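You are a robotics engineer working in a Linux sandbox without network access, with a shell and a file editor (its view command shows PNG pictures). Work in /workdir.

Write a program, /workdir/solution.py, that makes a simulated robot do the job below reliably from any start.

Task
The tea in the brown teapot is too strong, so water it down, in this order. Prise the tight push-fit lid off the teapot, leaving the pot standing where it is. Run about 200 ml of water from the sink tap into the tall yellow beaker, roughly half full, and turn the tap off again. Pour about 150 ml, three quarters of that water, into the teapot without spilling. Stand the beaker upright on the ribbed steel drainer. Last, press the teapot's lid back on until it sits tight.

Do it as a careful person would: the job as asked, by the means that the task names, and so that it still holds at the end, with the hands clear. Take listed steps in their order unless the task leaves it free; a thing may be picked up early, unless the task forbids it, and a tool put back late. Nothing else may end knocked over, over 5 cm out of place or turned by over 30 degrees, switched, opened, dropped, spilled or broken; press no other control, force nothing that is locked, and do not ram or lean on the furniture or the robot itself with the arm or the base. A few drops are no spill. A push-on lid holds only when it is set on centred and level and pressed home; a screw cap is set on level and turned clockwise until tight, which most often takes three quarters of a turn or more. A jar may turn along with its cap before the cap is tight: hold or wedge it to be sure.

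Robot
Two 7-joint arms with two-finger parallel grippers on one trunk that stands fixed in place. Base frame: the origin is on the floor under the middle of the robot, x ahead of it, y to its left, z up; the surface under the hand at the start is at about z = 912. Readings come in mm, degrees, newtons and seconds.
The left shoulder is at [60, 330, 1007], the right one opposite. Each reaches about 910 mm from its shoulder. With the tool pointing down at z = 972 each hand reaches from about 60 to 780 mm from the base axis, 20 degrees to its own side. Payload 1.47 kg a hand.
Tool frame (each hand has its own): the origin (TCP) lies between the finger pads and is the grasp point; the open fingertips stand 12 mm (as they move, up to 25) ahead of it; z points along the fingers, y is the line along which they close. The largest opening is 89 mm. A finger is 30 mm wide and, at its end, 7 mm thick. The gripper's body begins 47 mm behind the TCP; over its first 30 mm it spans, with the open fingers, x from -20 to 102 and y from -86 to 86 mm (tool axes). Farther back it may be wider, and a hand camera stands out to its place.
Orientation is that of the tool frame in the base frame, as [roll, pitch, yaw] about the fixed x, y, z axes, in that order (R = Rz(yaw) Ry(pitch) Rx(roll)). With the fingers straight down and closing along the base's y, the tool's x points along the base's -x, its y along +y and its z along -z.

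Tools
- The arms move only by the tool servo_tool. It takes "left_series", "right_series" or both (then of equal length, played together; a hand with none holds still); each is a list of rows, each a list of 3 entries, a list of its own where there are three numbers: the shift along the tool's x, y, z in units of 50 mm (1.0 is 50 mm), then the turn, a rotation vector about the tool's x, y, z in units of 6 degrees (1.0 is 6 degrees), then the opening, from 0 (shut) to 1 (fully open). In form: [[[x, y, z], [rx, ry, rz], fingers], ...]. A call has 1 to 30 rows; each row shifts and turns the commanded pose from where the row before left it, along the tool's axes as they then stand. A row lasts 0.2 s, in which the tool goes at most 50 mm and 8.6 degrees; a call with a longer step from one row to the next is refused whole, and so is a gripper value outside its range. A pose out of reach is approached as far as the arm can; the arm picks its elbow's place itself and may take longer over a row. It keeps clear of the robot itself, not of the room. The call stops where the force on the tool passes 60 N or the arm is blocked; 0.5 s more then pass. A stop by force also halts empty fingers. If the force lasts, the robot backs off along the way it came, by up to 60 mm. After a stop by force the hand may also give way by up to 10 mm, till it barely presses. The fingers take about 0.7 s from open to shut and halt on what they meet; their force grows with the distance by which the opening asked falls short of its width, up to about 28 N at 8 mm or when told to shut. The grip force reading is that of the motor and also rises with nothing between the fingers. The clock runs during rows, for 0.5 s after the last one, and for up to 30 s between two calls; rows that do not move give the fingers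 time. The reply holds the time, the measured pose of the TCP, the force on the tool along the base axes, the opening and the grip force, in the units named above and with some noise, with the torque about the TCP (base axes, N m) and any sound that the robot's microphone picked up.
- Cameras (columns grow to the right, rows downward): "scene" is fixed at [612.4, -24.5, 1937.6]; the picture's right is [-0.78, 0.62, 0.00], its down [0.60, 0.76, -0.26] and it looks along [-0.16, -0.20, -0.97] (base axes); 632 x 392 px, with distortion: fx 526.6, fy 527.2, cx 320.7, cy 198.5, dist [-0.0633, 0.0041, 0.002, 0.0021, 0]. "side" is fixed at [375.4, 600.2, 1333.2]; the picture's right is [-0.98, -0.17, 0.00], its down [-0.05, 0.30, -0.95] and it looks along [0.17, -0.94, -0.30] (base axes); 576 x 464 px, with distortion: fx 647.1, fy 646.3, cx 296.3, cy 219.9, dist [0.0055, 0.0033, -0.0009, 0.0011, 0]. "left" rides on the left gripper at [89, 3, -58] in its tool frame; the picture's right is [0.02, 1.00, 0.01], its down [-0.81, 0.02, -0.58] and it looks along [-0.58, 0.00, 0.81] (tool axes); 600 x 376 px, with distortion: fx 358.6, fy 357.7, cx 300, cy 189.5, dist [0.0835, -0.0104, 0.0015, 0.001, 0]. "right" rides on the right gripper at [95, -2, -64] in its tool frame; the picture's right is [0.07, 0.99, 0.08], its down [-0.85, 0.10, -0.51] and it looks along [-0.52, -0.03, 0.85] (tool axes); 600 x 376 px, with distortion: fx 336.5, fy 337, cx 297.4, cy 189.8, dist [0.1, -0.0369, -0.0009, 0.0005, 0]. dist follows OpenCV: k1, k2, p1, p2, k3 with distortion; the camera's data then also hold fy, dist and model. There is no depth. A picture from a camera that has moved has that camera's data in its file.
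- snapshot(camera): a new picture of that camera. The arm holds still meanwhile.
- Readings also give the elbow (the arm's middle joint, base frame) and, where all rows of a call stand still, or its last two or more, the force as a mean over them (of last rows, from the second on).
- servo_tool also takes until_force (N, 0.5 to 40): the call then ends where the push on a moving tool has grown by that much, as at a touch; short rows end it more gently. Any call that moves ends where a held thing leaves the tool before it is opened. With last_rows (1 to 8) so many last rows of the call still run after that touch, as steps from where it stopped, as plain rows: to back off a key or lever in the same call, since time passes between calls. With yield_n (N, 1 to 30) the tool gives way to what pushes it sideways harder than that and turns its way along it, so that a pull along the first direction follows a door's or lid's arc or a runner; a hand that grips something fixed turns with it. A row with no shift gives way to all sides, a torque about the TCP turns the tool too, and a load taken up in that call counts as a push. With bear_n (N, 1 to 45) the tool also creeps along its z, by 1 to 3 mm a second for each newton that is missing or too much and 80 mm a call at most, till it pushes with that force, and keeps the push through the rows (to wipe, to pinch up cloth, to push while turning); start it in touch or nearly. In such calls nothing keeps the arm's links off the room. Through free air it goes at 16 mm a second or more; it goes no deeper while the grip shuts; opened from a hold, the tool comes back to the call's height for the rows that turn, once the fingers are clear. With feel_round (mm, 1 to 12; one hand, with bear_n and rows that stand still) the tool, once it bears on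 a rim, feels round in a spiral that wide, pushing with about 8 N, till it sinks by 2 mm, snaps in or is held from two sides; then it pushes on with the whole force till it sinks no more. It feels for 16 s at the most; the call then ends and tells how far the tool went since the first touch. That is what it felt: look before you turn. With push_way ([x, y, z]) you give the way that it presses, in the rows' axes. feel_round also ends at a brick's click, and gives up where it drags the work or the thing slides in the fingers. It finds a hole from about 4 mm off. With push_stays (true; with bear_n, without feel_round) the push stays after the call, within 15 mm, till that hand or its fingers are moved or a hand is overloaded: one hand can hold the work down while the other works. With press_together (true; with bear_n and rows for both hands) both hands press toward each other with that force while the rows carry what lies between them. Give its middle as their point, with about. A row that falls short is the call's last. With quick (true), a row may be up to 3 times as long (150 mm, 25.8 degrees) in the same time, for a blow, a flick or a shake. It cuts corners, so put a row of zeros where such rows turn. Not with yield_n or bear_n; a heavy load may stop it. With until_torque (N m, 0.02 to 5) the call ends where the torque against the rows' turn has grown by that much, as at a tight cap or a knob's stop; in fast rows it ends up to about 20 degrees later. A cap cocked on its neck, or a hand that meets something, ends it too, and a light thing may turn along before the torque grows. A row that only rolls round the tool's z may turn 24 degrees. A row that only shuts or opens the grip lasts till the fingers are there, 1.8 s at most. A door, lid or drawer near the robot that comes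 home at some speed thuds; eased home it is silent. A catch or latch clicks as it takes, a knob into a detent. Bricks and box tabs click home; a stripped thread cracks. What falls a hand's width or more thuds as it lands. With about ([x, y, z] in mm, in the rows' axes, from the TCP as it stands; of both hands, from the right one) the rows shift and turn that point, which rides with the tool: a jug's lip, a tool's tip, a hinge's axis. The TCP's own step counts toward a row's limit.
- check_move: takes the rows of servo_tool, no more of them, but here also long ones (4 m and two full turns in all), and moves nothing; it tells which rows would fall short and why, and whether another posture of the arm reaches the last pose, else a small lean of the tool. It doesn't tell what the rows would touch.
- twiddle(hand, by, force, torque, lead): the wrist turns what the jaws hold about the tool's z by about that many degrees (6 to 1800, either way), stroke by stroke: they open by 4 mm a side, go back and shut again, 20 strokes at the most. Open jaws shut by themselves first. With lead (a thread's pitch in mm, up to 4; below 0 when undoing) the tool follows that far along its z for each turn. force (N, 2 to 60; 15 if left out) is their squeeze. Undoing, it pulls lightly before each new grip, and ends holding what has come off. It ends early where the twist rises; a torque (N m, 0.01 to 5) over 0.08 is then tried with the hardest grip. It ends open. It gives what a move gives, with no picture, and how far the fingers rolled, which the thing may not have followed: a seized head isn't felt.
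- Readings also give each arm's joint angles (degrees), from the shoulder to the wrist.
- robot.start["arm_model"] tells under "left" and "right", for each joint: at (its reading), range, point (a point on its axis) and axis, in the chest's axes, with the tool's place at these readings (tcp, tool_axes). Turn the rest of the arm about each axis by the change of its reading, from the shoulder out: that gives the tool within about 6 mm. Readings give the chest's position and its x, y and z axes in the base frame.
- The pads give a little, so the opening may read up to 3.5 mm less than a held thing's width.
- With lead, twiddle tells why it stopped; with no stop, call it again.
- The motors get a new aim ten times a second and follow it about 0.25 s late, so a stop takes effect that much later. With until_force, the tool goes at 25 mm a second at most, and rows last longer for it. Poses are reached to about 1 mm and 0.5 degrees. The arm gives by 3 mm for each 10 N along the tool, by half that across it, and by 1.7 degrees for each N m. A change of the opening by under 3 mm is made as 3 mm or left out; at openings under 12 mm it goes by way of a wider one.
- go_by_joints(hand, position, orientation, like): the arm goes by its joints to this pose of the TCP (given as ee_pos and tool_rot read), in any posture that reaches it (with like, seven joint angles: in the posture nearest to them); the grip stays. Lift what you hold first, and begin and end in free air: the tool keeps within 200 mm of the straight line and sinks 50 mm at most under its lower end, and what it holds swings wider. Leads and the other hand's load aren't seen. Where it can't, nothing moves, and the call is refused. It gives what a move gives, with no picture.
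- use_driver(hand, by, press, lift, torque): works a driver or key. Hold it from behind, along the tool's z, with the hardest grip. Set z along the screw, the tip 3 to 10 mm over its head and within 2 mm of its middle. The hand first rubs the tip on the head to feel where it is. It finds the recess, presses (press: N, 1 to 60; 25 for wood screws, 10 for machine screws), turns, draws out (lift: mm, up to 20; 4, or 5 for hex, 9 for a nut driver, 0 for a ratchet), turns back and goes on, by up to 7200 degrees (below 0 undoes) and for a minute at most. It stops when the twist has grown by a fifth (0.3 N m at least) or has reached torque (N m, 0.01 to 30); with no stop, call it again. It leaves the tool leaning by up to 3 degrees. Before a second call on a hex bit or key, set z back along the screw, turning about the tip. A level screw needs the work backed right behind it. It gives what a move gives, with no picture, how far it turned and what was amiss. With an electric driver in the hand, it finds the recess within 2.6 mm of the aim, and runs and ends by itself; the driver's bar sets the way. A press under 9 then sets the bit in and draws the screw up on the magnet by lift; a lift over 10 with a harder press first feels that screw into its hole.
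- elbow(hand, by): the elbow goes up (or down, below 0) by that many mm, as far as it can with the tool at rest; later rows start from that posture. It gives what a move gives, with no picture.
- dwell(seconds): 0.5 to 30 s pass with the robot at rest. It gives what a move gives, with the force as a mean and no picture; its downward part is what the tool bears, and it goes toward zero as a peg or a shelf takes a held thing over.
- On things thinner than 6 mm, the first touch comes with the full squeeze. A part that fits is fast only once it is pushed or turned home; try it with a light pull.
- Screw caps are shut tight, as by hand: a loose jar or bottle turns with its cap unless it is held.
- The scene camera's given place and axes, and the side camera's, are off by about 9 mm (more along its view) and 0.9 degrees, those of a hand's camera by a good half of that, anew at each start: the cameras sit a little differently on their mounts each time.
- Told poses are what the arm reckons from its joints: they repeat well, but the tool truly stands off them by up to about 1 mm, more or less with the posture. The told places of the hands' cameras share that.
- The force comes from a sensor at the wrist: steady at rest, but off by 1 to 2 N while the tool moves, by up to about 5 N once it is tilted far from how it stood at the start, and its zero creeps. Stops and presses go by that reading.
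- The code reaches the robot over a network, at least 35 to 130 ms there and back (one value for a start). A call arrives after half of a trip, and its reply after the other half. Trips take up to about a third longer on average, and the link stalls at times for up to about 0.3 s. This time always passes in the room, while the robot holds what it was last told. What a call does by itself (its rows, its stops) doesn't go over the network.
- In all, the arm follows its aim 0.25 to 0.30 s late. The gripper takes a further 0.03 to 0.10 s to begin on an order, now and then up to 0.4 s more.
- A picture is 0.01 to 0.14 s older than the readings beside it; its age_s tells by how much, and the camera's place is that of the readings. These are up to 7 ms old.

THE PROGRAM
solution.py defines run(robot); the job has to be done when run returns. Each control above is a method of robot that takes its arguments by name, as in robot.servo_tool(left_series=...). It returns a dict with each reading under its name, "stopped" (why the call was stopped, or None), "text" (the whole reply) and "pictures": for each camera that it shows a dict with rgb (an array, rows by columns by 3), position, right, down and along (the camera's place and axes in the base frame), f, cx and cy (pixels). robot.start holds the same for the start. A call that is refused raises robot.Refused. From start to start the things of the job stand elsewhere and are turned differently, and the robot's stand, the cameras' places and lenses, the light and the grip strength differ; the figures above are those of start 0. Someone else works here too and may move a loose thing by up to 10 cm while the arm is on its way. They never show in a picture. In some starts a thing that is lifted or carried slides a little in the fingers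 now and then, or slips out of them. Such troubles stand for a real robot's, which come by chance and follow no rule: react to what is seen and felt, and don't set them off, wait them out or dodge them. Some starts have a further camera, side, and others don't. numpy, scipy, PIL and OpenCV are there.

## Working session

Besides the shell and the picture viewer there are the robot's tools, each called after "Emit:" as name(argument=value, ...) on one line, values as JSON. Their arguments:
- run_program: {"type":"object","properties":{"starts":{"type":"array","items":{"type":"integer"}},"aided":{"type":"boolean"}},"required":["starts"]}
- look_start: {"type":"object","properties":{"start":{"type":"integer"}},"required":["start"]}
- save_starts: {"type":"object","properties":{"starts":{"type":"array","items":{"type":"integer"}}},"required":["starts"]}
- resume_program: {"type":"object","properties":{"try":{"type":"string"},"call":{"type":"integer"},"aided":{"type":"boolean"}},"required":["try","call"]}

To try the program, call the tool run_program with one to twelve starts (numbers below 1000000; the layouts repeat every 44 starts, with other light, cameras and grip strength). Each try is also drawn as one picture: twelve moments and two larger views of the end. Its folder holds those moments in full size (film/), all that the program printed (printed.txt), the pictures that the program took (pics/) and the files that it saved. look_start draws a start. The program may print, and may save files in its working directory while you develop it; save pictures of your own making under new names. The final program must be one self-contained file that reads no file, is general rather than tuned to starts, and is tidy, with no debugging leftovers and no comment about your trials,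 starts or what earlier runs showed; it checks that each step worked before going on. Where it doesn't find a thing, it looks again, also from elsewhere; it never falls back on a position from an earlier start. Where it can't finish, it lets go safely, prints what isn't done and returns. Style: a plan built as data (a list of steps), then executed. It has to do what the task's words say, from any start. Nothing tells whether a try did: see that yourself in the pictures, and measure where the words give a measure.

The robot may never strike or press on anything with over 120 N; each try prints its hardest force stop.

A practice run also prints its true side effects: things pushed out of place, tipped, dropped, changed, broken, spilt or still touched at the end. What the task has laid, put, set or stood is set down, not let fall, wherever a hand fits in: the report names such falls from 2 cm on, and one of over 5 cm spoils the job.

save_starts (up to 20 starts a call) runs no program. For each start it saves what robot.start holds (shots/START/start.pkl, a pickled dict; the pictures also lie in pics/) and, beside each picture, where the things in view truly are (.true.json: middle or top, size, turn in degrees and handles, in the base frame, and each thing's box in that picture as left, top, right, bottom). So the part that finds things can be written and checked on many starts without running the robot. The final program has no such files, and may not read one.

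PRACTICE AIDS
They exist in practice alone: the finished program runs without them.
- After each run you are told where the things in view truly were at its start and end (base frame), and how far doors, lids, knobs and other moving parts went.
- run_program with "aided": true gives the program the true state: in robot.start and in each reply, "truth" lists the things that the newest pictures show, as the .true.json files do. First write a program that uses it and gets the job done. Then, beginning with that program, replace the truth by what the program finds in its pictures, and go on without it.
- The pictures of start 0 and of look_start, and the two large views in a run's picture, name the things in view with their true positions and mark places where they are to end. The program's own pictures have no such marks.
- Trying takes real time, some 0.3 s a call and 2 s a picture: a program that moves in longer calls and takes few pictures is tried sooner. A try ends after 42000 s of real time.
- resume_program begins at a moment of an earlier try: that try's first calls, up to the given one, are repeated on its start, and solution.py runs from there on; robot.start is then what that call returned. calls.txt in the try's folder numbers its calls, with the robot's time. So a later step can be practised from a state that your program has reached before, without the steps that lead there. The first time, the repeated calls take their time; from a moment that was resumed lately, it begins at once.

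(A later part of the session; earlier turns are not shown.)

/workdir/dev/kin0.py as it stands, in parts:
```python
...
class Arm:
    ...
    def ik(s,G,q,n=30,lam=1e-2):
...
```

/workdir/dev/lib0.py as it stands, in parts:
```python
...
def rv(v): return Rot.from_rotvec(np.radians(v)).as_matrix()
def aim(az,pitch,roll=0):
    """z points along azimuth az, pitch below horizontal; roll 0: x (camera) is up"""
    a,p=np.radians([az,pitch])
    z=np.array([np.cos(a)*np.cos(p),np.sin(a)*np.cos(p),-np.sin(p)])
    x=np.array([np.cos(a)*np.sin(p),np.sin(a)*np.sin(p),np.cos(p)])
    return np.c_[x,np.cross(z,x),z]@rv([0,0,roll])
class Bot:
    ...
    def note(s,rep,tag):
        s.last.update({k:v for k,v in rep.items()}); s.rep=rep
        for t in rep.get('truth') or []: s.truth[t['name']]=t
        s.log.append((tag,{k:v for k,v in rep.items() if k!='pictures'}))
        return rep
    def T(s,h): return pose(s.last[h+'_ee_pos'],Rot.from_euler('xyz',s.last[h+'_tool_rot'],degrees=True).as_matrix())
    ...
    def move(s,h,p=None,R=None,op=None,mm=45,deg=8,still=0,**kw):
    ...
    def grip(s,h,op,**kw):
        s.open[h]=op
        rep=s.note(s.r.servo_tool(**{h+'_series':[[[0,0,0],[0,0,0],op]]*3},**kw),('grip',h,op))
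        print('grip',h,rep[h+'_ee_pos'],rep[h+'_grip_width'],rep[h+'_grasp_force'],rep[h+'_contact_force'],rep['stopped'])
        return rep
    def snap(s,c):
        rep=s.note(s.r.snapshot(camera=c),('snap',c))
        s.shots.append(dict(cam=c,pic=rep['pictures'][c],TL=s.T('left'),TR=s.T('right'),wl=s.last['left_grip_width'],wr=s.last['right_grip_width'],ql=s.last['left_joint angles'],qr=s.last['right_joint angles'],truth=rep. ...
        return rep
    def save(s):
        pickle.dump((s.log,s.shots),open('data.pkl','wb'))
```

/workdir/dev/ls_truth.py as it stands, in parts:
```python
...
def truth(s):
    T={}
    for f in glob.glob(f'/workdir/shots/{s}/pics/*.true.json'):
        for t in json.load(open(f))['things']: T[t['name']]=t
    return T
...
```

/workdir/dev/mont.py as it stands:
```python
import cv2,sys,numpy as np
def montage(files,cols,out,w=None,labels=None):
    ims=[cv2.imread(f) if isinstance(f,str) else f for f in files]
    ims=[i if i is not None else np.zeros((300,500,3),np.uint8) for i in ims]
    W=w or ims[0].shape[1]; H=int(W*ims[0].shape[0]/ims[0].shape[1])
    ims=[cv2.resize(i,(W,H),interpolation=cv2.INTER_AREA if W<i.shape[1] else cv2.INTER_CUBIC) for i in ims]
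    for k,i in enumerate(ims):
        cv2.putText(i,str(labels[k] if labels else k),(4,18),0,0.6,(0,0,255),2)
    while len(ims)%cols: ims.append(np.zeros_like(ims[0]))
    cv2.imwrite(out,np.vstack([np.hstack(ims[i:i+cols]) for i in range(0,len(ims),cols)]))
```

Emit:
run_program(starts=[0,2], aided=true)

```text
start 0: the program ran to its end; ended at 43 s after 27 calls; force stops 0; side effects: teapot/cap is still touched; picture: runs/006_start0/film.png
truly, at the start (base frame, mm): teapot middle [615.0, -184.0, 973.0], turned -90.0 degrees; yellow beaker middle [404.0, -196.0, 974.0], turned 179.0 degrees; sink drainer top [567.0, -274.0, 912.0], turned -97.0 degrees; sink tap spout middle [752.0, -49.0, 1165.0], turned to -52.0 degrees (shut 0.0, open 60.0); teapot lid middle [615.0, -186.0, 1048.0], turned -90.0 degrees; washing up liquid bottle middle [837.0, 50.0, 1038.0], turned -81.0 degrees
truly, at the end (base frame, mm): teapot middle [615.0, -184.0, 973.0], turned -90.0 degrees; yellow beaker middle [404.0, -196.0, 974.0], turned 179.0 degrees; sink drainer top [567.0, -274.0, 912.0], turned -97.0 degrees; teapot lid middle [616.0, -187.0, 1049.0], turned -90.0 degrees; sink tap lever middle [783.0, -171.0, 986.0], turned to 0.0 degrees (shut 0.0, open 40.0); sink tap spout middle [752.0, -49.0, 1165.0], turned to -52.0 degrees (shut 0.0, open 60.0); dinner plate middle [549.0, -464.0, 1053.0], turned -97.0 degrees; scouring pad box middle [793.0, -401.0, 981.0], turned -104.0 degrees; orange middle [907.0, -328.0, 1056.0]; honey jar middle [942.0, -220.0, 1072.0], turned -119.0 degrees; dinner plate middle [544.0, -503.0, 1042.0], turned -97.0 degrees; washing up liquid bottle middle [837.0, 50.0, 1038.0], turned -81.0 degrees;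 honey jar lid middle [942.0, -220.0, 1115.0], turned -119.0 degrees; steel side plate middle [539.0, -543.0, 1032.0], turned -97.0 degrees; narrow serving board middle [814.0, -528.0, 1070.0], turned -97.0 degrees; dried mint jar middle [932.0, -426.0, 1095.0], turned -112.0 degrees
truly, parts that move: sink tap spout turns from 0 (shut) to 60 (open) degrees: -52 at the start, -52 to -52 on the way, -52 at the end; sink tap lever turns from 0 (shut) to 40 (open) degrees: 0 at the start, 0 to 0 on the way, 0 at the end
move left [ 380.  250. 1250.] err [ 1.2 -1.  -0.3] 0.0 q [12.7, -17.3, 1.0, 86.5, 0.3, 110.8, -166.1] F [-0.1, -0.2, -0.1] w 88.8 None t 2.4
[ 14.67  26.67  -0.2   51.42   0.09 101.92  -0.49] [14.4, 26.4, 0.3, 51.7, 0.0, 101.8, -0.5] 10.6 [614.4, -185.6, 1146.0] [ 615. -186. 1145.]
move right [ 615. -186. 1072.] err [ 0.3 -0.4 -1.3] 0.0 q [14.1, 20.1, 0.4, 73.9, 0.0, 85.9, -0.6] F [0.0, -0.2, -0.2] w 43.9 None t 12.8
grip right [615.3, -186.3, 1070.9] 24.4 27.8 [0.1, 0.6, 0.4] None
[ 0.3 -0.6  7.6] [-0.07, 0.15, -0.82] [0.01, 0.05, 0.0] 24.4 None [912.0, 1034.0] [1032.0, 1066.0] {'heard': 'pop'}
[ 0.4 -0.5  9.3] [0.08, -0.12, -0.54] [0.02, 0.03, 0.0] 24.4 None [912.0, 1034.0] [1034.0, 1068.0] {}
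[ 0.4 -0.7 10.1] [0.02, 0.07, -0.61] [0.0, 0.03, 0.0] 24.4 None [912.0, 1034.0] [1035.0, 1069.0] {}
[ 0.2 -0.7 12.3] [-0.08, 0.01, -0.46] [-0.04, -0.02, 0.0] 24.4 None [912.0, 1034.0] [1037.0, 1071.0] {}
[ 0.2 -0.7 13.1] [-0.03, 0.01, -0.58] [-0.01, 0.04, 0.0] 24.4 None [912.0, 1034.0] [1038.0, 1072.0] {}
[ 0.2 -0.7 15.2] [0.03, -0.08, -0.53] [0.02, 0.01, 0.0] 24.4 None [912.0, 1034.0] [1040.0, 1074.0] {}
[ 0.3 -0.9 16. ] [-0.01, -0.05, -0.54] [0.0, 0.02, 0.0] 24.4 None [912.0, 1034.0] [1041.0, 1075.0] {}
[ 0.5 -0.7 17.9] [0.03, -0.08, -0.64] [0.02, 0.01, 0.0] 24.4 None [912.0, 1034.0] [1043.0, 1077.0] {}
[ 0.4 -0.7 19.8] [-0.09, -0.08, -0.5] [-0.01, -0.01, 0.0] 24.4 None [912.0, 1034.0] [1045.0, 1079.0] {}
[ 0.4 -0.5 20.6] [-0.07, 0.06, -0.55] [0.0, 0.03, 0.0] 24.4 None [912.0, 1034.0] [1045.0, 1079.0] {}
[ 0.5 -0.7 19.1] [-0.04, -0.04, -0.61] [0.01, 0.0, 0.0] 24.4 None [912.0, 1034.0] [1044.0, 1078.0] {}
[ 0.5 -0.8 17. ] [-0.12, -0.06, -0.56] [-0.02, 0.02, 0.0] 24.4 None [912.0, 1034.0] [1042.0, 1076.0] {}
[ 0.8 -0.9 15.2] [-0.02, -0.12, -0.53] [0.03, 0.01, 0.0] 24.4 None [912.0, 1034.0] [1040.0, 1074.0] {}
[ 0.7 -0.9 12.9] [-0.1, -0.25, -0.56] [0.05, -0.04, 0.0] 24.4 None [912.0, 1034.0] [1038.0, 1072.0] {}
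[ 0.5 -0.8 11.5] [-0.2, -0.16, -0.4] [0.01, -0.06, 0.0] 24.4 None [912.0, 1034.0] [1036.0, 1070.0] {}
[ 0.5 -1.   9.2] [-0.26, 0.01, -0.51] [0.04, -0.01, 0.0] 24.4 None [912.0, 1034.0] [1034.0, 1068.0] {}
[ 0.7 -0.9  7.1] [-0.16, 0.08, 0.68] [-0.01, 0.0, 0.0] 24.4 None [912.0, 1034.0] [1032.0, 1066.0] {}
[ 0.8 -0.9  7. ] [-0.25, 0.03, 3.13] [0.0, 0.04, 0.01] 24.4 None [912.0, 1034.0] [1032.0, 1066.0] {}
[ 0.8 -0.8  6.9] [-0.72, -0.06, 5.54] [-0.05, 0.04, 0.0] 24.4 None [912.0, 1034.0] [1032.0, 1066.0] {}

start 2: the program ran to its end; ended at 38 s after 27 calls; force stops 0; side effects: teapot/cap is still touched; picture: runs/006_start2/film.png
truly, at the start (base frame, mm): teapot middle [583.0, -207.0, 970.0], turned -5.0 degrees; yellow beaker middle [495.0, -44.0, 971.0], turned 143.0 degrees; teapot lid middle [585.0, -207.0, 1045.0], turned -5.0 degrees; dinner plate middle [565.0, -405.0, 1050.0], turned -95.0 degrees; dinner plate middle [561.0, -444.0, 1040.0], turned -95.0 degrees; steel side plate middle [558.0, -484.0, 1029.0], turned -95.0 degrees; sink tap spout middle [752.0, 18.0, 1162.0], turned to -52.0 degrees (shut 0.0, open 60.0)
truly, at the end (base frame, mm): teapot middle [582.0, -205.0, 970.0], turned -5.0 degrees; yellow beaker middle [495.0, -44.0, 971.0], turned 143.0 degrees; teapot lid middle [585.0, -205.0, 1046.0], turned -5.0 degrees; dinner plate middle [565.0, -405.0, 1050.0], turned -95.0 degrees; sink tap lever middle [787.0, -103.0, 983.0], turned to 0.0 degrees (shut 0.0, open 40.0); dinner plate middle [561.0, -444.0, 1040.0], turned -95.0 degrees; scouring pad box middle [812.0, -292.0, 979.0], turned -121.0 degrees; steel side plate middle [558.0, -484.0, 1029.0], turned -95.0 degrees; sink tap spout middle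 [752.0, 18.0, 1162.0], turned to -52.0 degrees (shut 0.0, open 60.0); dinner plate middle [554.0, -530.0, 1049.0], turned -95.0 degrees; honey jar middle [935.0, -162.0, 1069.0], turned -149.0 degrees; narrow serving board middle [831.0, -458.0, 1052.0], turned -95.0 degrees; orange middle [952.0, -256.0, 1053.0]; dried mint jar middle [946.0, -357.0, 1092.0], turned -39.0 degrees; dish rack middle [550.0, -581.0, 977.0], turned -95.0 degrees; dried mint jar lid middle [946.0, -357.0, 1157.0], turned -39.0 degrees
truly, parts that move: sink tap spout turns from 0 (shut) to 60 (open) degrees: -52 at the start, -52 to -52 on the way, -52 at the end; sink tap lever turns from 0 (shut) to 40 (open) degrees: 0 at the start, 0 to 0 on the way, 0 at the end
move left [ 380.  250. 1250.] err [ 0.2 -0.5  0.4] 0.17 q [29.7, -17.9, -10.9, 86.5, -3.5, 111.2, -162.1] F [-0.1, 0.3, 0.0] w 88.8 None t 1.7
[13.74 15.97 -0.73 67.76  0.21 96.28 -1.94] [13.8, 16.2, -0.8, 67.4, 0.1, 96.5, -2.1] 8.2 [585.4, -207.0, 1141.5] [ 585. -207. 1142.]
move right [ 585. -207. 1069.] err [-0.6  1.1  0.7] 0.2 q [13.8, 12.3, -0.5, 84.8, 0.0, 82.9, -1.9] F [-0.1, -0.1, 0.3] w 44.4 None t 9.6
grip right [585.2, -206.5, 1069.5] 25.2 23.1 [0.0, 0.0, -0.3] None
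[0.  0.3 9. ] [-0.1, -0.08, -0.18] [0.02, 0.0, 0.01] 25.2 None [909.0, 1031.0] [1029.0, 1063.0] {}
[-0.3  0.2 10.2] [-0.04, -0.08, -1.02] [0.0, 0.0, 0.0] 25.2 None [909.0, 1031.0] [1030.0, 1065.0] {}
[ 0.1  0.3 11.8] [-0.07, 0.12, -1.09] [-0.01, 0.0, 0.0] 25.2 None [909.0, 1031.0] [1032.0, 1066.0] {}
[ 0.   0.2 13.4] [-0.13, -0.01, -1.08] [-0.02, -0.01, -0.01] 25.2 None [909.0, 1031.0] [1034.0, 1068.0] {}
[ 0.1  0.3 14.7] [-0.09, -0.02, -1.08] [-0.01, -0.02, -0.01] 25.2 None [909.0, 1031.0] [1035.0, 1069.0] {}
[-0.1  0.4 16.2] [-0.03, -0.19, -0.97] [0.0, 0.0, -0.01] 25.2 None [909.0, 1031.0] [1037.0, 1071.0] {}
[ 0.2  0.2 18.1] [0.02, -0.12, -0.91] [-0.01, 0.01, -0.01] 25.2 None [909.0, 1031.0] [1038.0, 1072.0] {}
[-0.1  0.  19.5] [0.06, -0.15, -1.03] [0.02, 0.01, 0.0] 25.2 None [909.0, 1031.0] [1039.0, 1074.0] {}
[ 0.1  0.2 20.9] [0.04, -0.04, -1.05] [0.0, 0.01, 0.0] 25.2 None [909.0, 1031.0] [1041.0, 1075.0] {}
[ 0.1  0.1 22.3] [-0.05, 0.03, -1.08] [0.0, 0.01, -0.01] 25.2 None [909.0, 1031.0] [1042.0, 1077.0] {}
[ 0.2  0.2 20.3] [0.13, -0.04, -1.02] [0.0, 0.0, 0.0] 25.2 None [909.0, 1031.0] [1040.0, 1075.0] {}
[ 0.1  0.1 18.4] [0.11, -0.12, -0.96] [0.0, 0.0, 0.0] 25.2 None [909.0, 1031.0] [1039.0, 1073.0] {}
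[ 0.1 -0.1 16.2] [-0.14, -0.08, -0.86] [0.0, -0.04, 0.0] 25.2 None [909.0, 1031.0] [1036.0, 1070.0] {}
[-0.2  0.9 14.5] [0.09, -0.09, -0.81] [0.02, 0.0, 0.0] 25.2 None [909.0, 1031.0] [1034.0, 1069.0] {}
[-0.4  0.9 12.2] [-0.06, -0.13, -0.83] [0.01, -0.02, 0.0] 25.2 None [909.0, 1031.0] [1032.0, 1066.0] {}
[ 0.   0.4 10.3] [-0.13, -0.15, -0.75] [0.0, -0.03, 0.01] 25.2 None [909.0, 1031.0] [1030.0, 1065.0] {}
[-0.2  0.6  9.1] [-0.08, -0.18, 0.0] [0.02, -0.01, 0.0] 25.2 None [909.0, 1031.0] [1029.0, 1063.0] {}
[0.  0.6 9. ] [-0.26, -0.26, 2.94] [0.01, 0.01, 0.0] 25.2 None [909.0, 1031.0] [1029.0, 1063.0] {}
[0.3 0.6 8.9] [-0.82, -0.48, 5.49] [0.0, -0.01, 0.0] 25.2 None [909.0, 1031.0] [1029.0, 1063.0] {}
```

```bash
cd /workdir; python3 -c "
import pickle
log,shots=pickle.load(open('runs/006_start2/data.pkl','rb'))
for i,(t,r) in enumerate(log):
    if 'heard' in r: print(i,t,r['heard'])
"
cat > dev/e4.py <<'E'
def run(robot):
    b=Bot(robot)
    try:
        k=b.T('right')[:3,3]
        def step(d):
            rep=b.note(robot.servo_tool(right_series=[[[0,0,d/50],[0,0,0],0]]+[[[0,0,0],[0,0,0],0]]*3),'up')
            print('%.1f/%.1f/%d/%d'%(rep['right_ee_pos'][2]-k[2],rep['right_mean force'][2],b.truth['teapot']['foot_top_z'][0],b.truth['teapot lid']['foot_top_z'][1]),rep.get('heard',''),end=' ')
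            return rep
        for i in range(14):
            if step(1.5)['right_mean force'][2]>22: break
        print()
        while step(-2)['right_mean force'][2]>3: pass
        print()
        for i in range(25):
            if 'heard' in step(-.3): break
        step(-.3)
        b.move('right',k+[0,0,50],mm=10); b.snap('right'); b.snap('side')
        b.move('right',k+[-90,0,70],mm=10); b.snap('right'); b.snap('side'); b.snap('scene')
        b.move('right',k+[-90,0,100],aim(15,50),mm=10); b.snap('right'); b.snap('side')
    finally: b.save()
E
cat dev/lib0.py dev/kin0.py dev/e4.py > solution.py
```

```text
6 ('grip', 'right', 0) pop
```

Emit:
resume_program(try="006_start2", call=27, aided=true)

```text
start 2: the program ran to its end; ended at 79 s after 34 calls; force stops 0; side effects: none; picture: runs/007_start2/film.png
truly, at the start (base frame, mm): teapot middle [583.0, -207.0, 970.0], turned -5.0 degrees; yellow beaker middle [495.0, -44.0, 971.0], turned 143.0 degrees; teapot lid middle [585.0, -207.0, 1045.0], turned -5.0 degrees; dinner plate middle [565.0, -405.0, 1050.0], turned -95.0 degrees; dinner plate middle [561.0, -444.0, 1040.0], turned -95.0 degrees; steel side plate middle [558.0, -484.0, 1029.0], turned -95.0 degrees; sink tap spout middle [752.0, 18.0, 1162.0], turned to -52.0 degrees (shut 0.0, open 60.0)
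truly, at the end (base frame, mm): teapot middle [582.0, -206.0, 970.0], turned -5.0 degrees; yellow beaker middle [495.0, -44.0, 971.0], turned 143.0 degrees; teapot lid middle [584.0, -206.0, 1044.0], turned -6.0 degrees; dinner plate middle [565.0, -405.0, 1050.0], turned -95.0 degrees; dinner plate middle [561.0, -444.0, 1040.0], turned -95.0 degrees; steel side plate middle [558.0, -484.0, 1029.0], turned -95.0 degrees; sink tap spout middle [752.0, 18.0, 1162.0], turned to -52.0 degrees (shut 0.0, open 60.0); dinner plate middle [554.0, -530.0, 1049.0], turned -95.0 degrees; sink tap lever middle [787.0, -103.0, 983.0], turned to 0.0 degrees (shut 0.0, open 40.0); scouring pad box middle [812.0, -292.0, 979.0], turned -121.0 degrees; narrow serving board middle [831.0, -458.0, 1052.0], turned -95.0 degrees; dish rack middle [550.0, -581.0, 977.0], turned -95.0 degrees
truly, parts that move: sink tap spout turns from 0 (shut) to 60 (open) degrees: -52 at the start, -52 to -52 on the way, -52 at the end; sink tap lever turns from 0 (shut) to 40 (open) degrees: 0 at the start, 0 to 0 on the way, 0 at the end
-0.1/6.3/909/1063  -0.9/8.3/909/1062 snap -0.9/10.3/909/1062  -0.9/11.8/909/1062  -0.9/14.2/909/1062  -0.9/15.7/909/1062  -1.0/17.9/909/1062  -1.9/18.3/909/1062  -3.1/18.2/909/1062  -3.2/20.5/909/1062  -3.2/21.9/909/1062  -3.2/24.6/909/1062  
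-3.2/21.9/909/1062  -3.2/19.2/909/1062  -3.2/16.7/909/1062  -3.2/14.1/909/1062  -3.2/11.6/909/1062  -3.2/9.1/909/1062  -3.2/6.6/909/1062  -3.2/4.0/909/1062  -3.2/2.4/909/1062  
-3.2/3.0/909/1062  -3.8/-0.4/909/1062 pop -3.7/-0.7/909/1062  move right [ 585.6 -206.5 1120.7] err [-0.2  0.6  0.7] 0.4 q [13.5, 14.6, -0.3, 73.2, 0.0, 92.2, -1.9] F [-0.3, -0.2, 0.3] w 24.8 None t 74.4
move right [ 495.6 -206.5 1140.7] err [-0.1  1.   0. ] 0.14 q [14.9, -3.2, 1.1, 92.0, 0.0, 91.2, 0.7] F [0.0, -0.2, 0.2] w 24.8 None t 77.2
move right [ 495.6 -206.5 1170.7] err [ 0.2 -0.4 -0.6] 0.25 q [14.6, -32.6, 1.1, 130.6, 0.2, 42.2, 0.8] F [0.4, -0.3, 0.3] w 24.8 None t 79.0
```

```bash
cd /workdir; python3 -c "
import pickle
log,shots=pickle.load(open('runs/007_start2/data.pkl','rb'))
for i,(t,r) in enumerate(log[19:26]):
    print(r['right_ee_pos'],r['right_tool_rot'],r.get('right_mean force'),r['right_ft_torque'],r['right_grip_width'],r['right_grasp_force'],r.get('heard'))
"
cat > dev/e4.py <<'E'
def run(robot):
    b=Bot(robot); b.open['right']=0
    try:
        k=b.T('right')[:3,3]
        def step(d):
            rep=b.note(robot.servo_tool(right_series=[[[0,0,d/50],[0,0,0],0]]+[[[0,0,0],[0,0,0],0]]*3),'up')
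            print('%.1f/%.1f/%d/%d'%(rep['right_ee_pos'][2]-k[2],rep['right_mean force'][2],b.truth['teapot']['foot_top_z'][0],b.truth['teapot lid']['foot_top_z'][1]),rep.get('heard',''),end=' ')
            return rep
        for j in range(3):
          for i in range(14):
            if step(2)['right_mean force'][2]>11: break
          print()
          while step(-2)['right_mean force'][2]>3: pass
          print()
          for i in range(25):
            if 'heard' in step(-.3): break
          step(-.3); print()
        b.move('right',k+[0,0,50],mm=10); b.snap('right'); b.snap('side')
        b.move('right',k+[-90,0,70],mm=10); b.snap('right'); b.snap('side'); b.snap('scene')
        b.move('right',k+[-90,0,100],aim(15,50),mm=10); b.snap('right'); b.snap('side')
    finally: b.save()
E
cat dev/lib0.py dev/kin0.py dev/e4.py > solution.py
```

```text
[586.2, -206.4, 1067.5] [179.9, -0.5, 14.7] [1.86, -0.45, 6.56] [0.03, -0.05, 0.01] 25.2 23.2 None
[586.2, -206.4, 1067.5] [180.0, -0.3, 14.7] [1.2, 0.62, 4.04] [0.02, -0.04, -0.02] 25.2 22.6 None
[585.8, -206.7, 1067.5] [180.0, -0.1, 14.8] [1.17, 0.81, 2.44] [0.03, -0.05, 0.0] 25.2 22.9 None
[585.7, -206.7, 1067.5] [180.0, -0.1, 14.8] [1.24, 0.92, 2.98] [0.04, -0.04, 0.0] 25.2 22.9 None
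[584.8, -207.2, 1066.9] [179.9, 0.0, 14.8] [0.0, 0.23, -0.39] [-0.02, 0.01, 0.0] 25.2 22.8 pop
[584.8, -207.2, 1067.0] [179.9, 0.0, 14.8] [-0.01, 0.15, -0.73] [-0.02, -0.03, 0.0] 25.2 24.0 None
[585.4, -205.9, 1121.4] [179.9, 0.0, 15.2] None [0.03, -0.04, -0.01] 24.8 0.0 snap
```

Emit:
resume_program(try="006_start2", call=27, aided=true)

```text
start 2: the program ran to its end; ended at 116 s after 60 calls; force stops 0; side effects: teapot/cap is still touched; picture: runs/008_start2/film.png
truly, at the start (base frame, mm): teapot middle [583.0, -207.0, 970.0], turned -5.0 degrees; yellow beaker middle [495.0, -44.0, 971.0], turned 143.0 degrees; teapot lid middle [585.0, -207.0, 1045.0], turned -5.0 degrees; dinner plate middle [565.0, -405.0, 1050.0], turned -95.0 degrees; dinner plate middle [561.0, -444.0, 1040.0], turned -95.0 degrees; steel side plate middle [558.0, -484.0, 1029.0], turned -95.0 degrees; sink tap spout middle [752.0, 18.0, 1162.0], turned to -52.0 degrees (shut 0.0, open 60.0)
truly, at the end (base frame, mm): teapot middle [582.0, -206.0, 970.0], turned -5.0 degrees; yellow beaker middle [495.0, -44.0, 971.0], turned 143.0 degrees; sink drainer top [575.0, -214.0, 909.0], turned -95.0 degrees; teapot lid middle [510.0, -202.0, 1152.0], turned -11.0 degrees; dinner plate middle [565.0, -405.0, 1050.0], turned -95.0 degrees; dinner plate middle [561.0, -444.0, 1040.0], turned -95.0 degrees; steel side plate middle [558.0, -484.0, 1029.0], turned -95.0 degrees; sink tap spout middle [752.0, 18.0, 1162.0], turned to -52.0 degrees (shut 0.0, open 60.0); dinner plate middle [554.0, -530.0, 1049.0], turned -95.0 degrees; sink tap lever middle [787.0, -103.0, 983.0], turned to 0.0 degrees (shut 0.0, open 40.0); scouring pad box middle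 [812.0, -292.0, 979.0], turned -121.0 degrees; narrow serving board middle [831.0, -458.0, 1052.0], turned -95.0 degrees; dish rack middle [550.0, -581.0, 977.0], turned -95.0 degrees
truly, parts that move: sink tap spout turns from 0 (shut) to 60 (open) degrees: -52 at the start, -52 to -52 on the way, -52 at the end; sink tap lever turns from 0 (shut) to 40 (open) degrees: 0 at the start, 0 to 0 on the way, 0 at the end
-0.8/6.8/909/1062 snap -0.8/9.3/909/1062  -0.8/11.5/909/1062  
-0.8/9.0/909/1062  -0.8/6.3/909/1062  -0.8/3.7/909/1062  -0.8/2.4/909/1062  
-0.8/3.1/909/1062  -0.8/3.1/909/1062  -0.8/1.2/909/1062  -0.8/0.5/909/1062  -0.8/0.4/909/1062  -0.8/-1.4/909/1062  -0.8/-2.4/909/1062  -0.8/-2.5/909/1062  -0.8/-2.6/909/1062  0.8/-0.6/909/1064 pop 0.8/-0.6/909/1064  
0.3/1.5/909/1063  -0.1/5.0/909/1063  -0.8/6.7/909/1062 snap -0.8/8.8/909/1062  -0.9/11.1/909/1062  
-0.9/8.3/909/1062  -0.9/5.7/909/1062  -0.9/3.3/909/1062  -0.9/1.0/909/1062  
-0.9/0.4/909/1062  -0.9/-1.7/909/1062  -0.9/-2.5/909/1062  -0.9/-2.7/909/1062  0.7/-0.9/909/1064 pop 0.7/-0.7/909/1064  
0.1/1.6/909/1063  0.0/5.0/909/1063  -0.9/6.6/909/1062 snap -0.9/8.9/909/1062  -0.9/11.0/909/1062  -0.9/13.6/909/1062  
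-0.9/11.1/909/1062  -0.9/8.3/909/1062  -0.9/5.7/909/1062  -0.9/3.2/909/1062  -0.9/0.6/909/1062  
-0.9/0.3/909/1062  -0.9/-1.6/909/1062  -0.9/-2.7/909/1062  -0.9/-2.8/909/1062  0.3/0.3/909/1063 pop 0.7/-0.6/909/1064  
move right [ 585.6 -206.5 1120.7] err [-0.5  0.4 -0.1] 0.1 q [13.5, 14.5, -0.3, 73.4, 0.0, 92.2, -1.5] F [0.1, -0.1, -0.7] w 25.2 None t 111.4
move right [ 495.6 -206.5 1140.7] err [ 0.2 -0.6 -0.4] 0.0 q [14.8, -3.2, 1.0, 91.9, 0.0, 91.3, 1.0] F [0.0, 0.2, -0.9] w 25.2 None t 114.1
move right [ 495.6 -206.5 1170.7] err [-0.8 -0.1  0. ] 0.1 q [14.6, -32.8, 1.1, 130.8, 0.4, 42.0, 0.4] F [-0.1, -0.3, -0.5] w 25.2 None t 116.2
```

```bash
cd /workdir; cat > dev/show.py <<'E'
import sys,pickle;sys.path.insert(0,'/workdir/dev')
from mont import *
import glob
run=glob.glob('/workdir/runs/'+sys.argv[1]+'*')[0]
log,shots=pickle.load(open(run+'/data.pkl','rb'))
idx=eval(sys.argv[2]) if len(sys.argv)>2 else range(len(shots))
cols=int(sys.argv[3]) if len(sys.argv)>3 else 4
w=int(sys.argv[4]) if len(sys.argv)>4 else 450
print([(i,s['cam']) for i,s in enumerate(shots)])
montage([shots[i]['pic']['rgb'][...,::-1].copy() for i in idx],cols,'/tmp/a.png',w,list(idx))
E
python3 dev/show.py 008 "[0,2,5,1,3,4]" 3 560
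```

```text
[(0, 'right'), (1, 'side'), (2, 'right'), (3, 'side'), (4, 'scene'), (5, 'right'), (6, 'side')]
```

View /tmp/a.png

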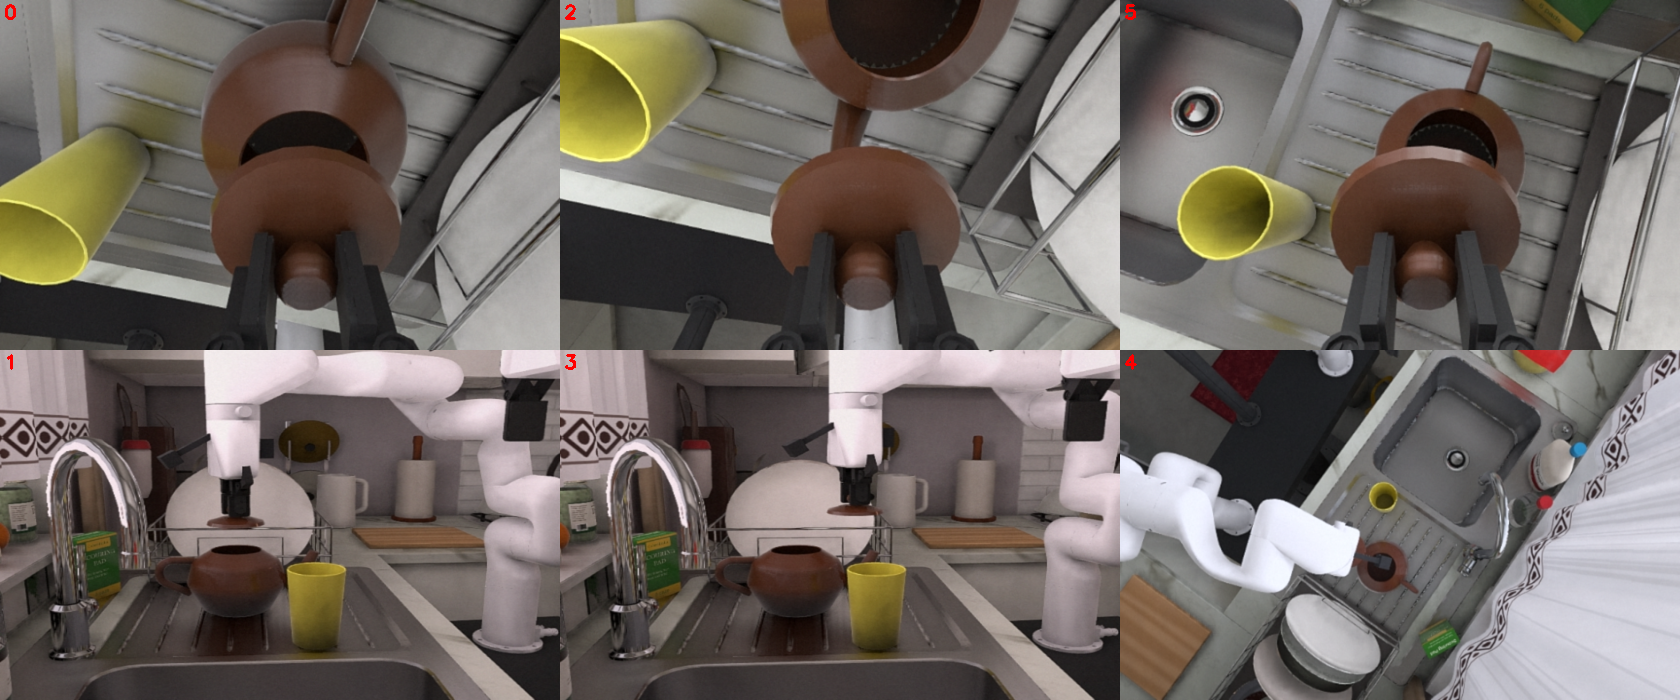

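```bash
cd /workdir; cat > /tmp/t.py <<'E'
exec(open('dev/lib0.py').read())
for run in ('005_start0','006_start0','008_start2'):
    log,shots=pickle.load(open(f'runs/{run}/data.pkl','rb'))
    T={}
    for t,r in log:
        for x in r.get('truth') or []: T[x['name']+(str(round(x['centre'][1],-1)) if 'plate' in x['name'] else '')]=x
    sp=T['sink tap spout']; dr=T['sink drainer']; R=rv([0,0,dr['yaw']+90]); o=np.array(sp['pivot']);o[2]=dr['top'][2]
    print(run)
    for n,x in T.items():
        print(' ',n,(np.array(x.get('centre',x.get('top')))-o)@R,x.get('size'),x.get('yaw',0)-dr['yaw']-90,x.get('tilt'),np.array(x.get('foot_top_z',[0,0]))-o[2])
E
python3 /tmp/t.py
cat > dev/e5.py <<'E'
def gbj(b,arm,h,G,seed):
    q,e=arm.ik(G,seed)
    rep=b.note(b.r.go_by_joints(hand=h,position=G[:3,3].tolist(),orientation=Rot.from_matrix(G[:3,:3]).as_euler('xyz',degrees=True).tolist(),like=q.tolist()),'gbj')
    print('gbj',e,q,rep[h+'_joint angles'],rep['t'],rep[h+'_ee_pos']-G[:3,3],rep['stopped'])
def run(robot):
    b=Bot(robot); b.open['right']=0
    print(list(robot.start))
    try:
        b.move('right',[430,-270,1120],aim(15,90),mm=30)
        b.move('right',[430,-270,970],mm=30)
        b.move('right',[430,-270,940],mm=3,until_force=3); b.snap('right'); b.snap('side')
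        b.grip('right',.5); print(b.truth['teapot lid'])
        b.move('right',[430,-270,1020],mm=30);b.snap('right'); b.snap('side')
        b.move('right',[430,-270,1150],mm=30)
        bk=np.array([495,-44,909+80.]); R=aim(-65,15)
        b.move('left',[430,120,1150],aim(-60,50))
        b.move('left',bk-R[:,2]*100,R); b.snap('left')
        b.move('left',bk,mm=15); b.snap('left')
        b.grip('left',0); b.snap('left'); b.snap('side')
        b.move('left',bk+[0,0,40],mm=10,still=5); print(b.rep['left_mean force'],b.truth['yellow beaker'])
        b.move('left',[600,130,1040],aim(-50,15),mm=20)
        b.move('left',[694,107,1040],aim(-40,15),mm=20); b.snap('left'); b.snap('side'); b.snap('scene')
        print(b.truth['yellow beaker'],b.truth['sink tap lever'])
        lv=b.truth['sink tap lever']; hd=np.array(lv['handles'][0]); R=aim(15,35)
        b.move('right',hd-R[:,2]*120,R,op=.45); b.snap('right')
        b.move('right',hd-R[:,2]*8,R,mm=15); b.snap('right'); b.snap('side')
    finally: b.save()
E
cat dev/lib0.py dev/kin0.py dev/e5.py > solution.py
```

```text
005_start0
  teapot [-164.92  -92.79   61.  ] [254.0, 149.0, 122.0] -83.0 0 [  0. 122.]
  yellow beaker [-372.89 -130.42   62.  ] [74.0, 70.0, 125.0] 186.0 0 [  0. 125.]
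  sink drainer [-201.59 -187.97    0.  ] [395.0, 400.0] -90.0 None [-912. -912.]
  sink tap spout [-45.39  57.9  253.  ] None 7.0 None [-912. -912.]
  teapot lid [-164.68  -94.78  136.  ] [86.0, 86.0, 34.0] -83.0 0 [119. 153.]
  washing up liquid bottle [ 26.91 166.52 126.  ] [80.0, 53.0, 243.0] -74.0 1 [  4. 248.]
  dinner plate-460.0 [-196.31 -378.75  141.  ] [270.0, 270.0, 22.0] -90.0 76 [  7. 275.]
  dinner plate-500.0 [-196.52 -418.07  130.  ] [250.0, 250.0, 22.0] -90.0 76 [  7. 254.]
  steel side plate-540.0 [-196.6  -458.38  120.  ] [230.0, 230.0, 22.0] -90.0 75 [  6. 234.]
  dinner plate-590.0 [-195.96 -504.64  140.  ] [270.0, 270.0, 22.0] -90.0 76 [  6. 274.]
  sink tap lever [  0.24 -59.41  74.  ] None 7.0 None [-912. -912.]
  scouring pad box [  38.2  -286.48   69.  ] [90.0, 39.0, 129.0] -97.0 1 [  4. 134.]
  orange [ 142.45 -200.13  144.  ] None 7.0 None [-912. -912.]
  honey jar lid [164.03 -88.67 203.  ] [58.0, 57.0, 15.0] -112.0 0 [195. 210.]
  narrow serving board [  74.52 -409.97  158.  ] [64.0, 30.0, 312.0] -90.0 0 [  2. 314.]
  honey jar [164.03 -88.67 160.  ] [68.0, 68.0, 93.0] -112.0 0 [114. 207.]
  dried mint jar lid [ 179.21 -294.35  248.  ] [68.0, 68.0, 15.0] -105.0 0 [240. 255.]
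  dried mint jar [ 179.21 -294.35  183.  ] [80.0, 80.0, 138.0] -105.0 0 [114. 252.]
  washing up liquid bottle cap [ 24.8  167.27 243.  ] [30.0, 30.0, 16.0] -74.0 1 [235. 251.]
  hand wash bottle [  4.59 340.09 128.  ] [112.0, 56.0, 248.0] -80.0 0 [  4. 252.]
  orange hand soap bottle [150.23 179.65 178.  ] [60.0, 60.0, 128.0] -70.0 0 [114. 242.]
006_start0
  teapot [-164.92  -92.79   61.  ] [254.0, 149.0, 122.0] -83.0 0 [  0. 122.]
  yellow beaker [-372.89 -130.42   62.  ] [74.0, 70.0, 125.0] 186.0 0 [  0. 125.]
  sink drainer [-201.59 -187.97    0.  ] [395.0, 400.0] -90.0 None [-912. -912.]
  sink tap spout [-45.39  57.9  253.  ] None 7.0 None [-912. -912.]
  teapot lid [-163.56  -95.65  137.  ] [86.0, 86.0, 34.0] -83.0 0 [120. 154.]
  washing up liquid bottle [ 26.91 166.52 126.  ] [80.0, 53.0, 243.0] -74.0 1 [  4. 248.]
  sink tap lever [  0.24 -59.41  74.  ] None 7.0 None [-912. -912.]
  dinner plate-460.0 [-196.31 -378.75  141.  ] [270.0, 270.0, 22.0] -90.0 76 [  7. 275.]
  scouring pad box [  38.2  -286.48   69.  ] [90.0, 39.0, 129.0] -97.0 1 [  4. 134.]
  honey jar lid [164.03 -88.67 203.  ] [58.0, 57.0, 15.0] -112.0 0 [195. 210.]
  orange [ 142.45 -200.13  144.  ] None 7.0 None [-912. -912.]
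  honey jar [164.03 -88.67 160.  ] [68.0, 68.0, 93.0] -112.0 0 [114. 207.]
  dinner plate-500.0 [-196.52 -418.07  130.  ] [250.0, 250.0, 22.0] -90.0 76 [  7. 254.]
  steel side plate-540.0 [-196.6  -458.38  120.  ] [230.0, 230.0, 22.0] -90.0 75 [  6. 234.]
  dried mint jar lid [ 179.21 -294.35  248.  ] [68.0, 68.0, 15.0] -105.0 0 [240. 255.]
  dried mint jar [ 179.21 -294.35  183.  ] [80.0, 80.0, 138.0] -105.0 0 [114. 252.]
  narrow serving board [  74.52 -409.97  158.  ] [64.0, 30.0, 312.0] -90.0 0 [  2. 314.]
008_start2
  teapot [-195.08 -179.69   61.  ] [254.0, 149.0, 122.0] 0.0 0 [  0. 122.]
  yellow beaker [-295.87  -25.89   62.  ] [74.0, 70.0, 125.0] 148.0 0 [  0. 125.]
  teapot lid [-267.16 -181.98  243.  ] [86.0, 86.0, 34.0] -6.0 40 [195. 292.]
  dinner plate-400.0 [-194.67 -379.41  141.  ] [270.0, 270.0, 22.0] -90.0 76 [  7. 275.]
  sink tap lever [  0.16 -59.21  74.  ] None 5.0 None [-909. -909.]
  dinner plate-440.0 [-195.26 -418.61  131.  ] [250.0, 250.0, 22.0] -90.0 76 [  7. 254.]
  scouring pad box [  41.54 -245.31   70.  ] [90.0, 39.0, 130.0] -116.0 0 [  5. 135.]
  steel side plate-480.0 [-194.76 -458.72  120.  ] [230.0, 230.0, 22.0] -90.0 75 [  6. 234.]
  sink tap spout [-45.25  58.28 253.  ] None 5.0 None [-909. -909.]
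  dinner plate-530.0 [-194.74 -504.89  140.  ] [270.0, 270.0, 22.0] -90.0 76 [  6. 274.]
  honey jar [ 152.74 -105.09  160.  ] [68.0, 68.0, 93.0] -144.0 0 [114. 207.]
  narrow serving board [  74.93 -409.03  143.  ] [62.0, 28.0, 282.0] -90.0 0 [  2. 284.]
  orange [ 177.87 -197.25  144.  ] None 5.0 None [-909. -909.]
  dried mint jar [ 180.69 -298.39  183.  ] [80.0, 80.0, 138.0] -34.0 0 [114. 252.]
  dish rack [-194.28 -556.05   68.  ] [476.0, 326.0, 128.0] -90.0 0 [  2. 134.]
  dried mint jar lid [ 180.69 -298.39  248.  ] [68.0, 68.0, 15.0] -34.0 0 [240. 255.]
  washing up liquid bottle cap [ 28.72 165.13 243.  ] [30.0, 30.0, 16.0] -51.0 1 [235. 252.]
  sink drainer [-201.36 -188.27    0.  ] [395.0, 400.0] -90.0 None [-909. -909.]
```

Emit:
resume_program(try="008_start2", call=87, aided=true)

```text
start 2: the program ran to its end; ended at 147 s after 29 calls; force stops 0; side effects: yellow cup is still touched; picture: runs/009_start2/film.png
truly, at the start (base frame, mm): teapot middle [583.0, -207.0, 970.0], turned -5.0 degrees; yellow beaker middle [495.0, -44.0, 971.0], turned 143.0 degrees; teapot lid middle [585.0, -207.0, 1045.0], turned -5.0 degrees; dinner plate middle [565.0, -405.0, 1050.0], turned -95.0 degrees; dinner plate middle [561.0, -444.0, 1040.0], turned -95.0 degrees; steel side plate middle [558.0, -484.0, 1029.0], turned -95.0 degrees; sink tap spout middle [752.0, 18.0, 1162.0], turned to -52.0 degrees (shut 0.0, open 60.0)
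truly, at the end (base frame, mm): teapot middle [582.0, -206.0, 970.0], turned -5.0 degrees; yellow beaker middle [694.0, 108.0, 1022.0], turned 172.0 degrees; sink tap lever middle [787.0, -103.0, 983.0], turned to 0.0 degrees (shut 0.0, open 40.0); washing up liquid bottle middle [837.0, 118.0, 1035.0], turned -56.0 degrees; sink tap spout middle [752.0, 18.0, 1162.0], turned to -52.0 degrees (shut 0.0, open 60.0); honey jar middle [935.0, -162.0, 1069.0], turned -149.0 degrees; washing up liquid bottle cap middle [835.0, 118.0, 1152.0], turned -56.0 degrees; scouring pad box middle [812.0, -292.0, 979.0], turned -121.0 degrees; orange hand soap bottle middle [932.0, 44.0, 1087.0], turned -45.0 degrees; hand wash bottle middle [844.0, 263.0, 1038.0], turned -57.0 degrees; orange middle [952.0, -256.0, 1053.0]; hand wash bottle cap middle [842.0, 263.0, 1157.0], turned -57.0 degrees; dried mint jar middle [946.0, -357.0, 1092.0], turned -39.0 degrees; dried mint jar lid middle [946.0, -357.0, 1157.0], turned -39.0 degrees; narrow serving board middle [831.0, -458.0, 1052.0], turned -95.0 degrees; plug middle [851.0, 416.0, 927.0], turned -117.0 degrees
truly, parts that move: sink tap spout turns from 0 (shut) to 60 (open) degrees: -52 at the start, -52 to -52 on the way, -52 at the end; sink tap lever turns from 0 (shut) to 40 (open) degrees: 0 at the start, 0 to 0 on the way, 0 at the end
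] err [ 0.4  0.  10.3] 0.1 q [12.5, -17.2, -3.0, 137.3, -1.1, 59.7, -5.0] F [0.2, 0.0, 0.4] w 25.2 stopped in row 9 (right hand): the force on the tool changed by as much as was asked; the commanded pose now lies on the row's line, as far along as the tool got t 122.4
grip right [430.4, -270.0, 950.3] 44.0 0.0 [0.0, 0.1, 0.5] None
{'name': 'teapot lid', 'centre': [430.0, -269.0, 926.0], 'size': [86.0, 86.0, 34.0], 'yaw': -5.0, 'tilt': 0, 'foot_top_z': [909.0, 943.0]}
move right [ 430. -270. 1020.] err [-1.1 -0.2  0.7] 0.2 q [12.4, -20.4, -2.7, 128.5, -1.0, 71.7, -5.0] F [0.0, 0.0, 0.3] w 44.0 None t 125.2
move right [ 430. -270. 1150.] err [ 0.5  0.3 -0.9] 0.1 q [12.2, -17.8, -2.3, 105.1, -0.8, 92.6, -5.2] F [0.0, 0.3, 0.1] w 44.0 None t 127.0
move left [ 430.  120. 1150.] err [-0.3 -0.5 -0.2] 0.13 q [23.8, -33.6, -3.8, 131.6, 28.3, 53.1, -51.3] F [0.7, 1.1, 0.7] w 88.8 None t 129.4
move left [ 454.18   43.54 1014.88] err [ 0.82  0.76 -0.08] 0.44 q [59.5, -20.0, -33.9, 147.6, 113.1, 35.3, -141.4] F [1.0, 1.7, 1.7] w 88.8 None t 131.0
move left [495. -44. 989.] err [-0.8 -0.6  0.6] 0.1 q [62.5, 1.3, -30.1, 133.8, 127.5, 41.0, -144.3] F [0.9, 1.6, 1.4] w 88.8 None t 133.1
grip left [493.9, -44.4, 989.6] 69.2 22.9 [1.0, 1.6, 1.7] None
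move left [ 495.  -44. 1029.] err [ 1.   0.  -0.7] 0.1 q [62.6, -3.3, -28.9, 132.0, 122.4, 35.7, -138.9] F [0.8, 1.7, 1.0] w 69.2 None t 137.4
[1.01, 1.56, 1.17] {'name': 'yellow beaker', 'centre': [496.0, -44.0, 1011.0], 'size': [74.0, 70.0, 125.0], 'yaw': 143.0, 'tilt': 1, 'foot_top_z': [948.0, 1073.0]}
move left [ 600.  130. 1040.] err [0.1 0.  0.2] 0.24 q [49.1, -3.1, -38.2, 130.3, 111.5, 40.4, -131.5] F [0.9, 1.8, 1.6] w 69.2 None t 140.2
move left [ 694.  107. 1040.] err [-0.1  0.1 -0.7] 0.22 q [52.7, 15.9, -40.8, 112.5, 125.5, 36.0, -127.7] F [0.6, 2.5, 1.6] w 68.0 None t 141.8
{'name': 'yellow beaker', 'centre': [693.0, 108.0, 1022.0], 'size': [74.0, 70.0, 125.0], 'yaw': 172.0, 'tilt': 1, 'foot_top_z': [959.0, 1085.0]} {'name': 'sink tap lever', 'centre': [787.0, -103.0, 983.0], 'handles': [[787.0, -108.0, 1048.0]], 'moves': 'turns', 'axis': [-0.08, -1.0, 0.0], 'pivot': [789.0, -90.0, 963.0], 'now': 0.0, 'shut_open': [0.0, 40.0]}
move right [ 692.05 -133.44 1116.83] err [ 0.65 -0.66  0.07] 0.16 q [14.2, 5.3, 2.3, 113.3, -11.1, 6.6, 11.8] F [0.2, -0.2, 0.4] w 40.0 None t 144.2
move right [ 780.67 -109.7  1052.59] err [0.53 0.1  1.51] 0.12 q [15.6, 26.1, 0.4, 95.3, -13.1, 3.7, 13.6] F [-0.3, -0.1, 0.7] w 40.0 None t 146.5
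```

```bash
cd /workdir; python3 dev/show.py 009 "[0,2,4,6,8,11,12,13]" 4 480; tail -1 runs/009_start2/calls.txt; head -1 runs/009_start2/printed.txt
```

```text
[(0, 'right'), (1, 'side'), (2, 'right'), (3, 'side'), (4, 'left'), (5, 'left'), (6, 'left'), (7, 'side'), (8, 'left'), (9, 'side'), (10, 'scene'), (11, 'right'), (12, 'right'), (13, 'side')]
116 146.6 s snapshot
['stopped', 'text', 't', 'left_ee_pos', 'left_tool_rot', 'left_contact_force', 'left_ft_torque', 'left_grip_width', 'left_grasp_force', 'left_joint angles', 'left_elbow', 'right_ee_pos', 'right_tool_rot', 'right_contact_force', 'right_ft_torque', 'right_grip_width', 'right_grasp_force', 'right_joint angles', 'right_elbow', 'chest position', 'chest axes', 'taken', 'truth', 'pictures', 'arm_model']
```

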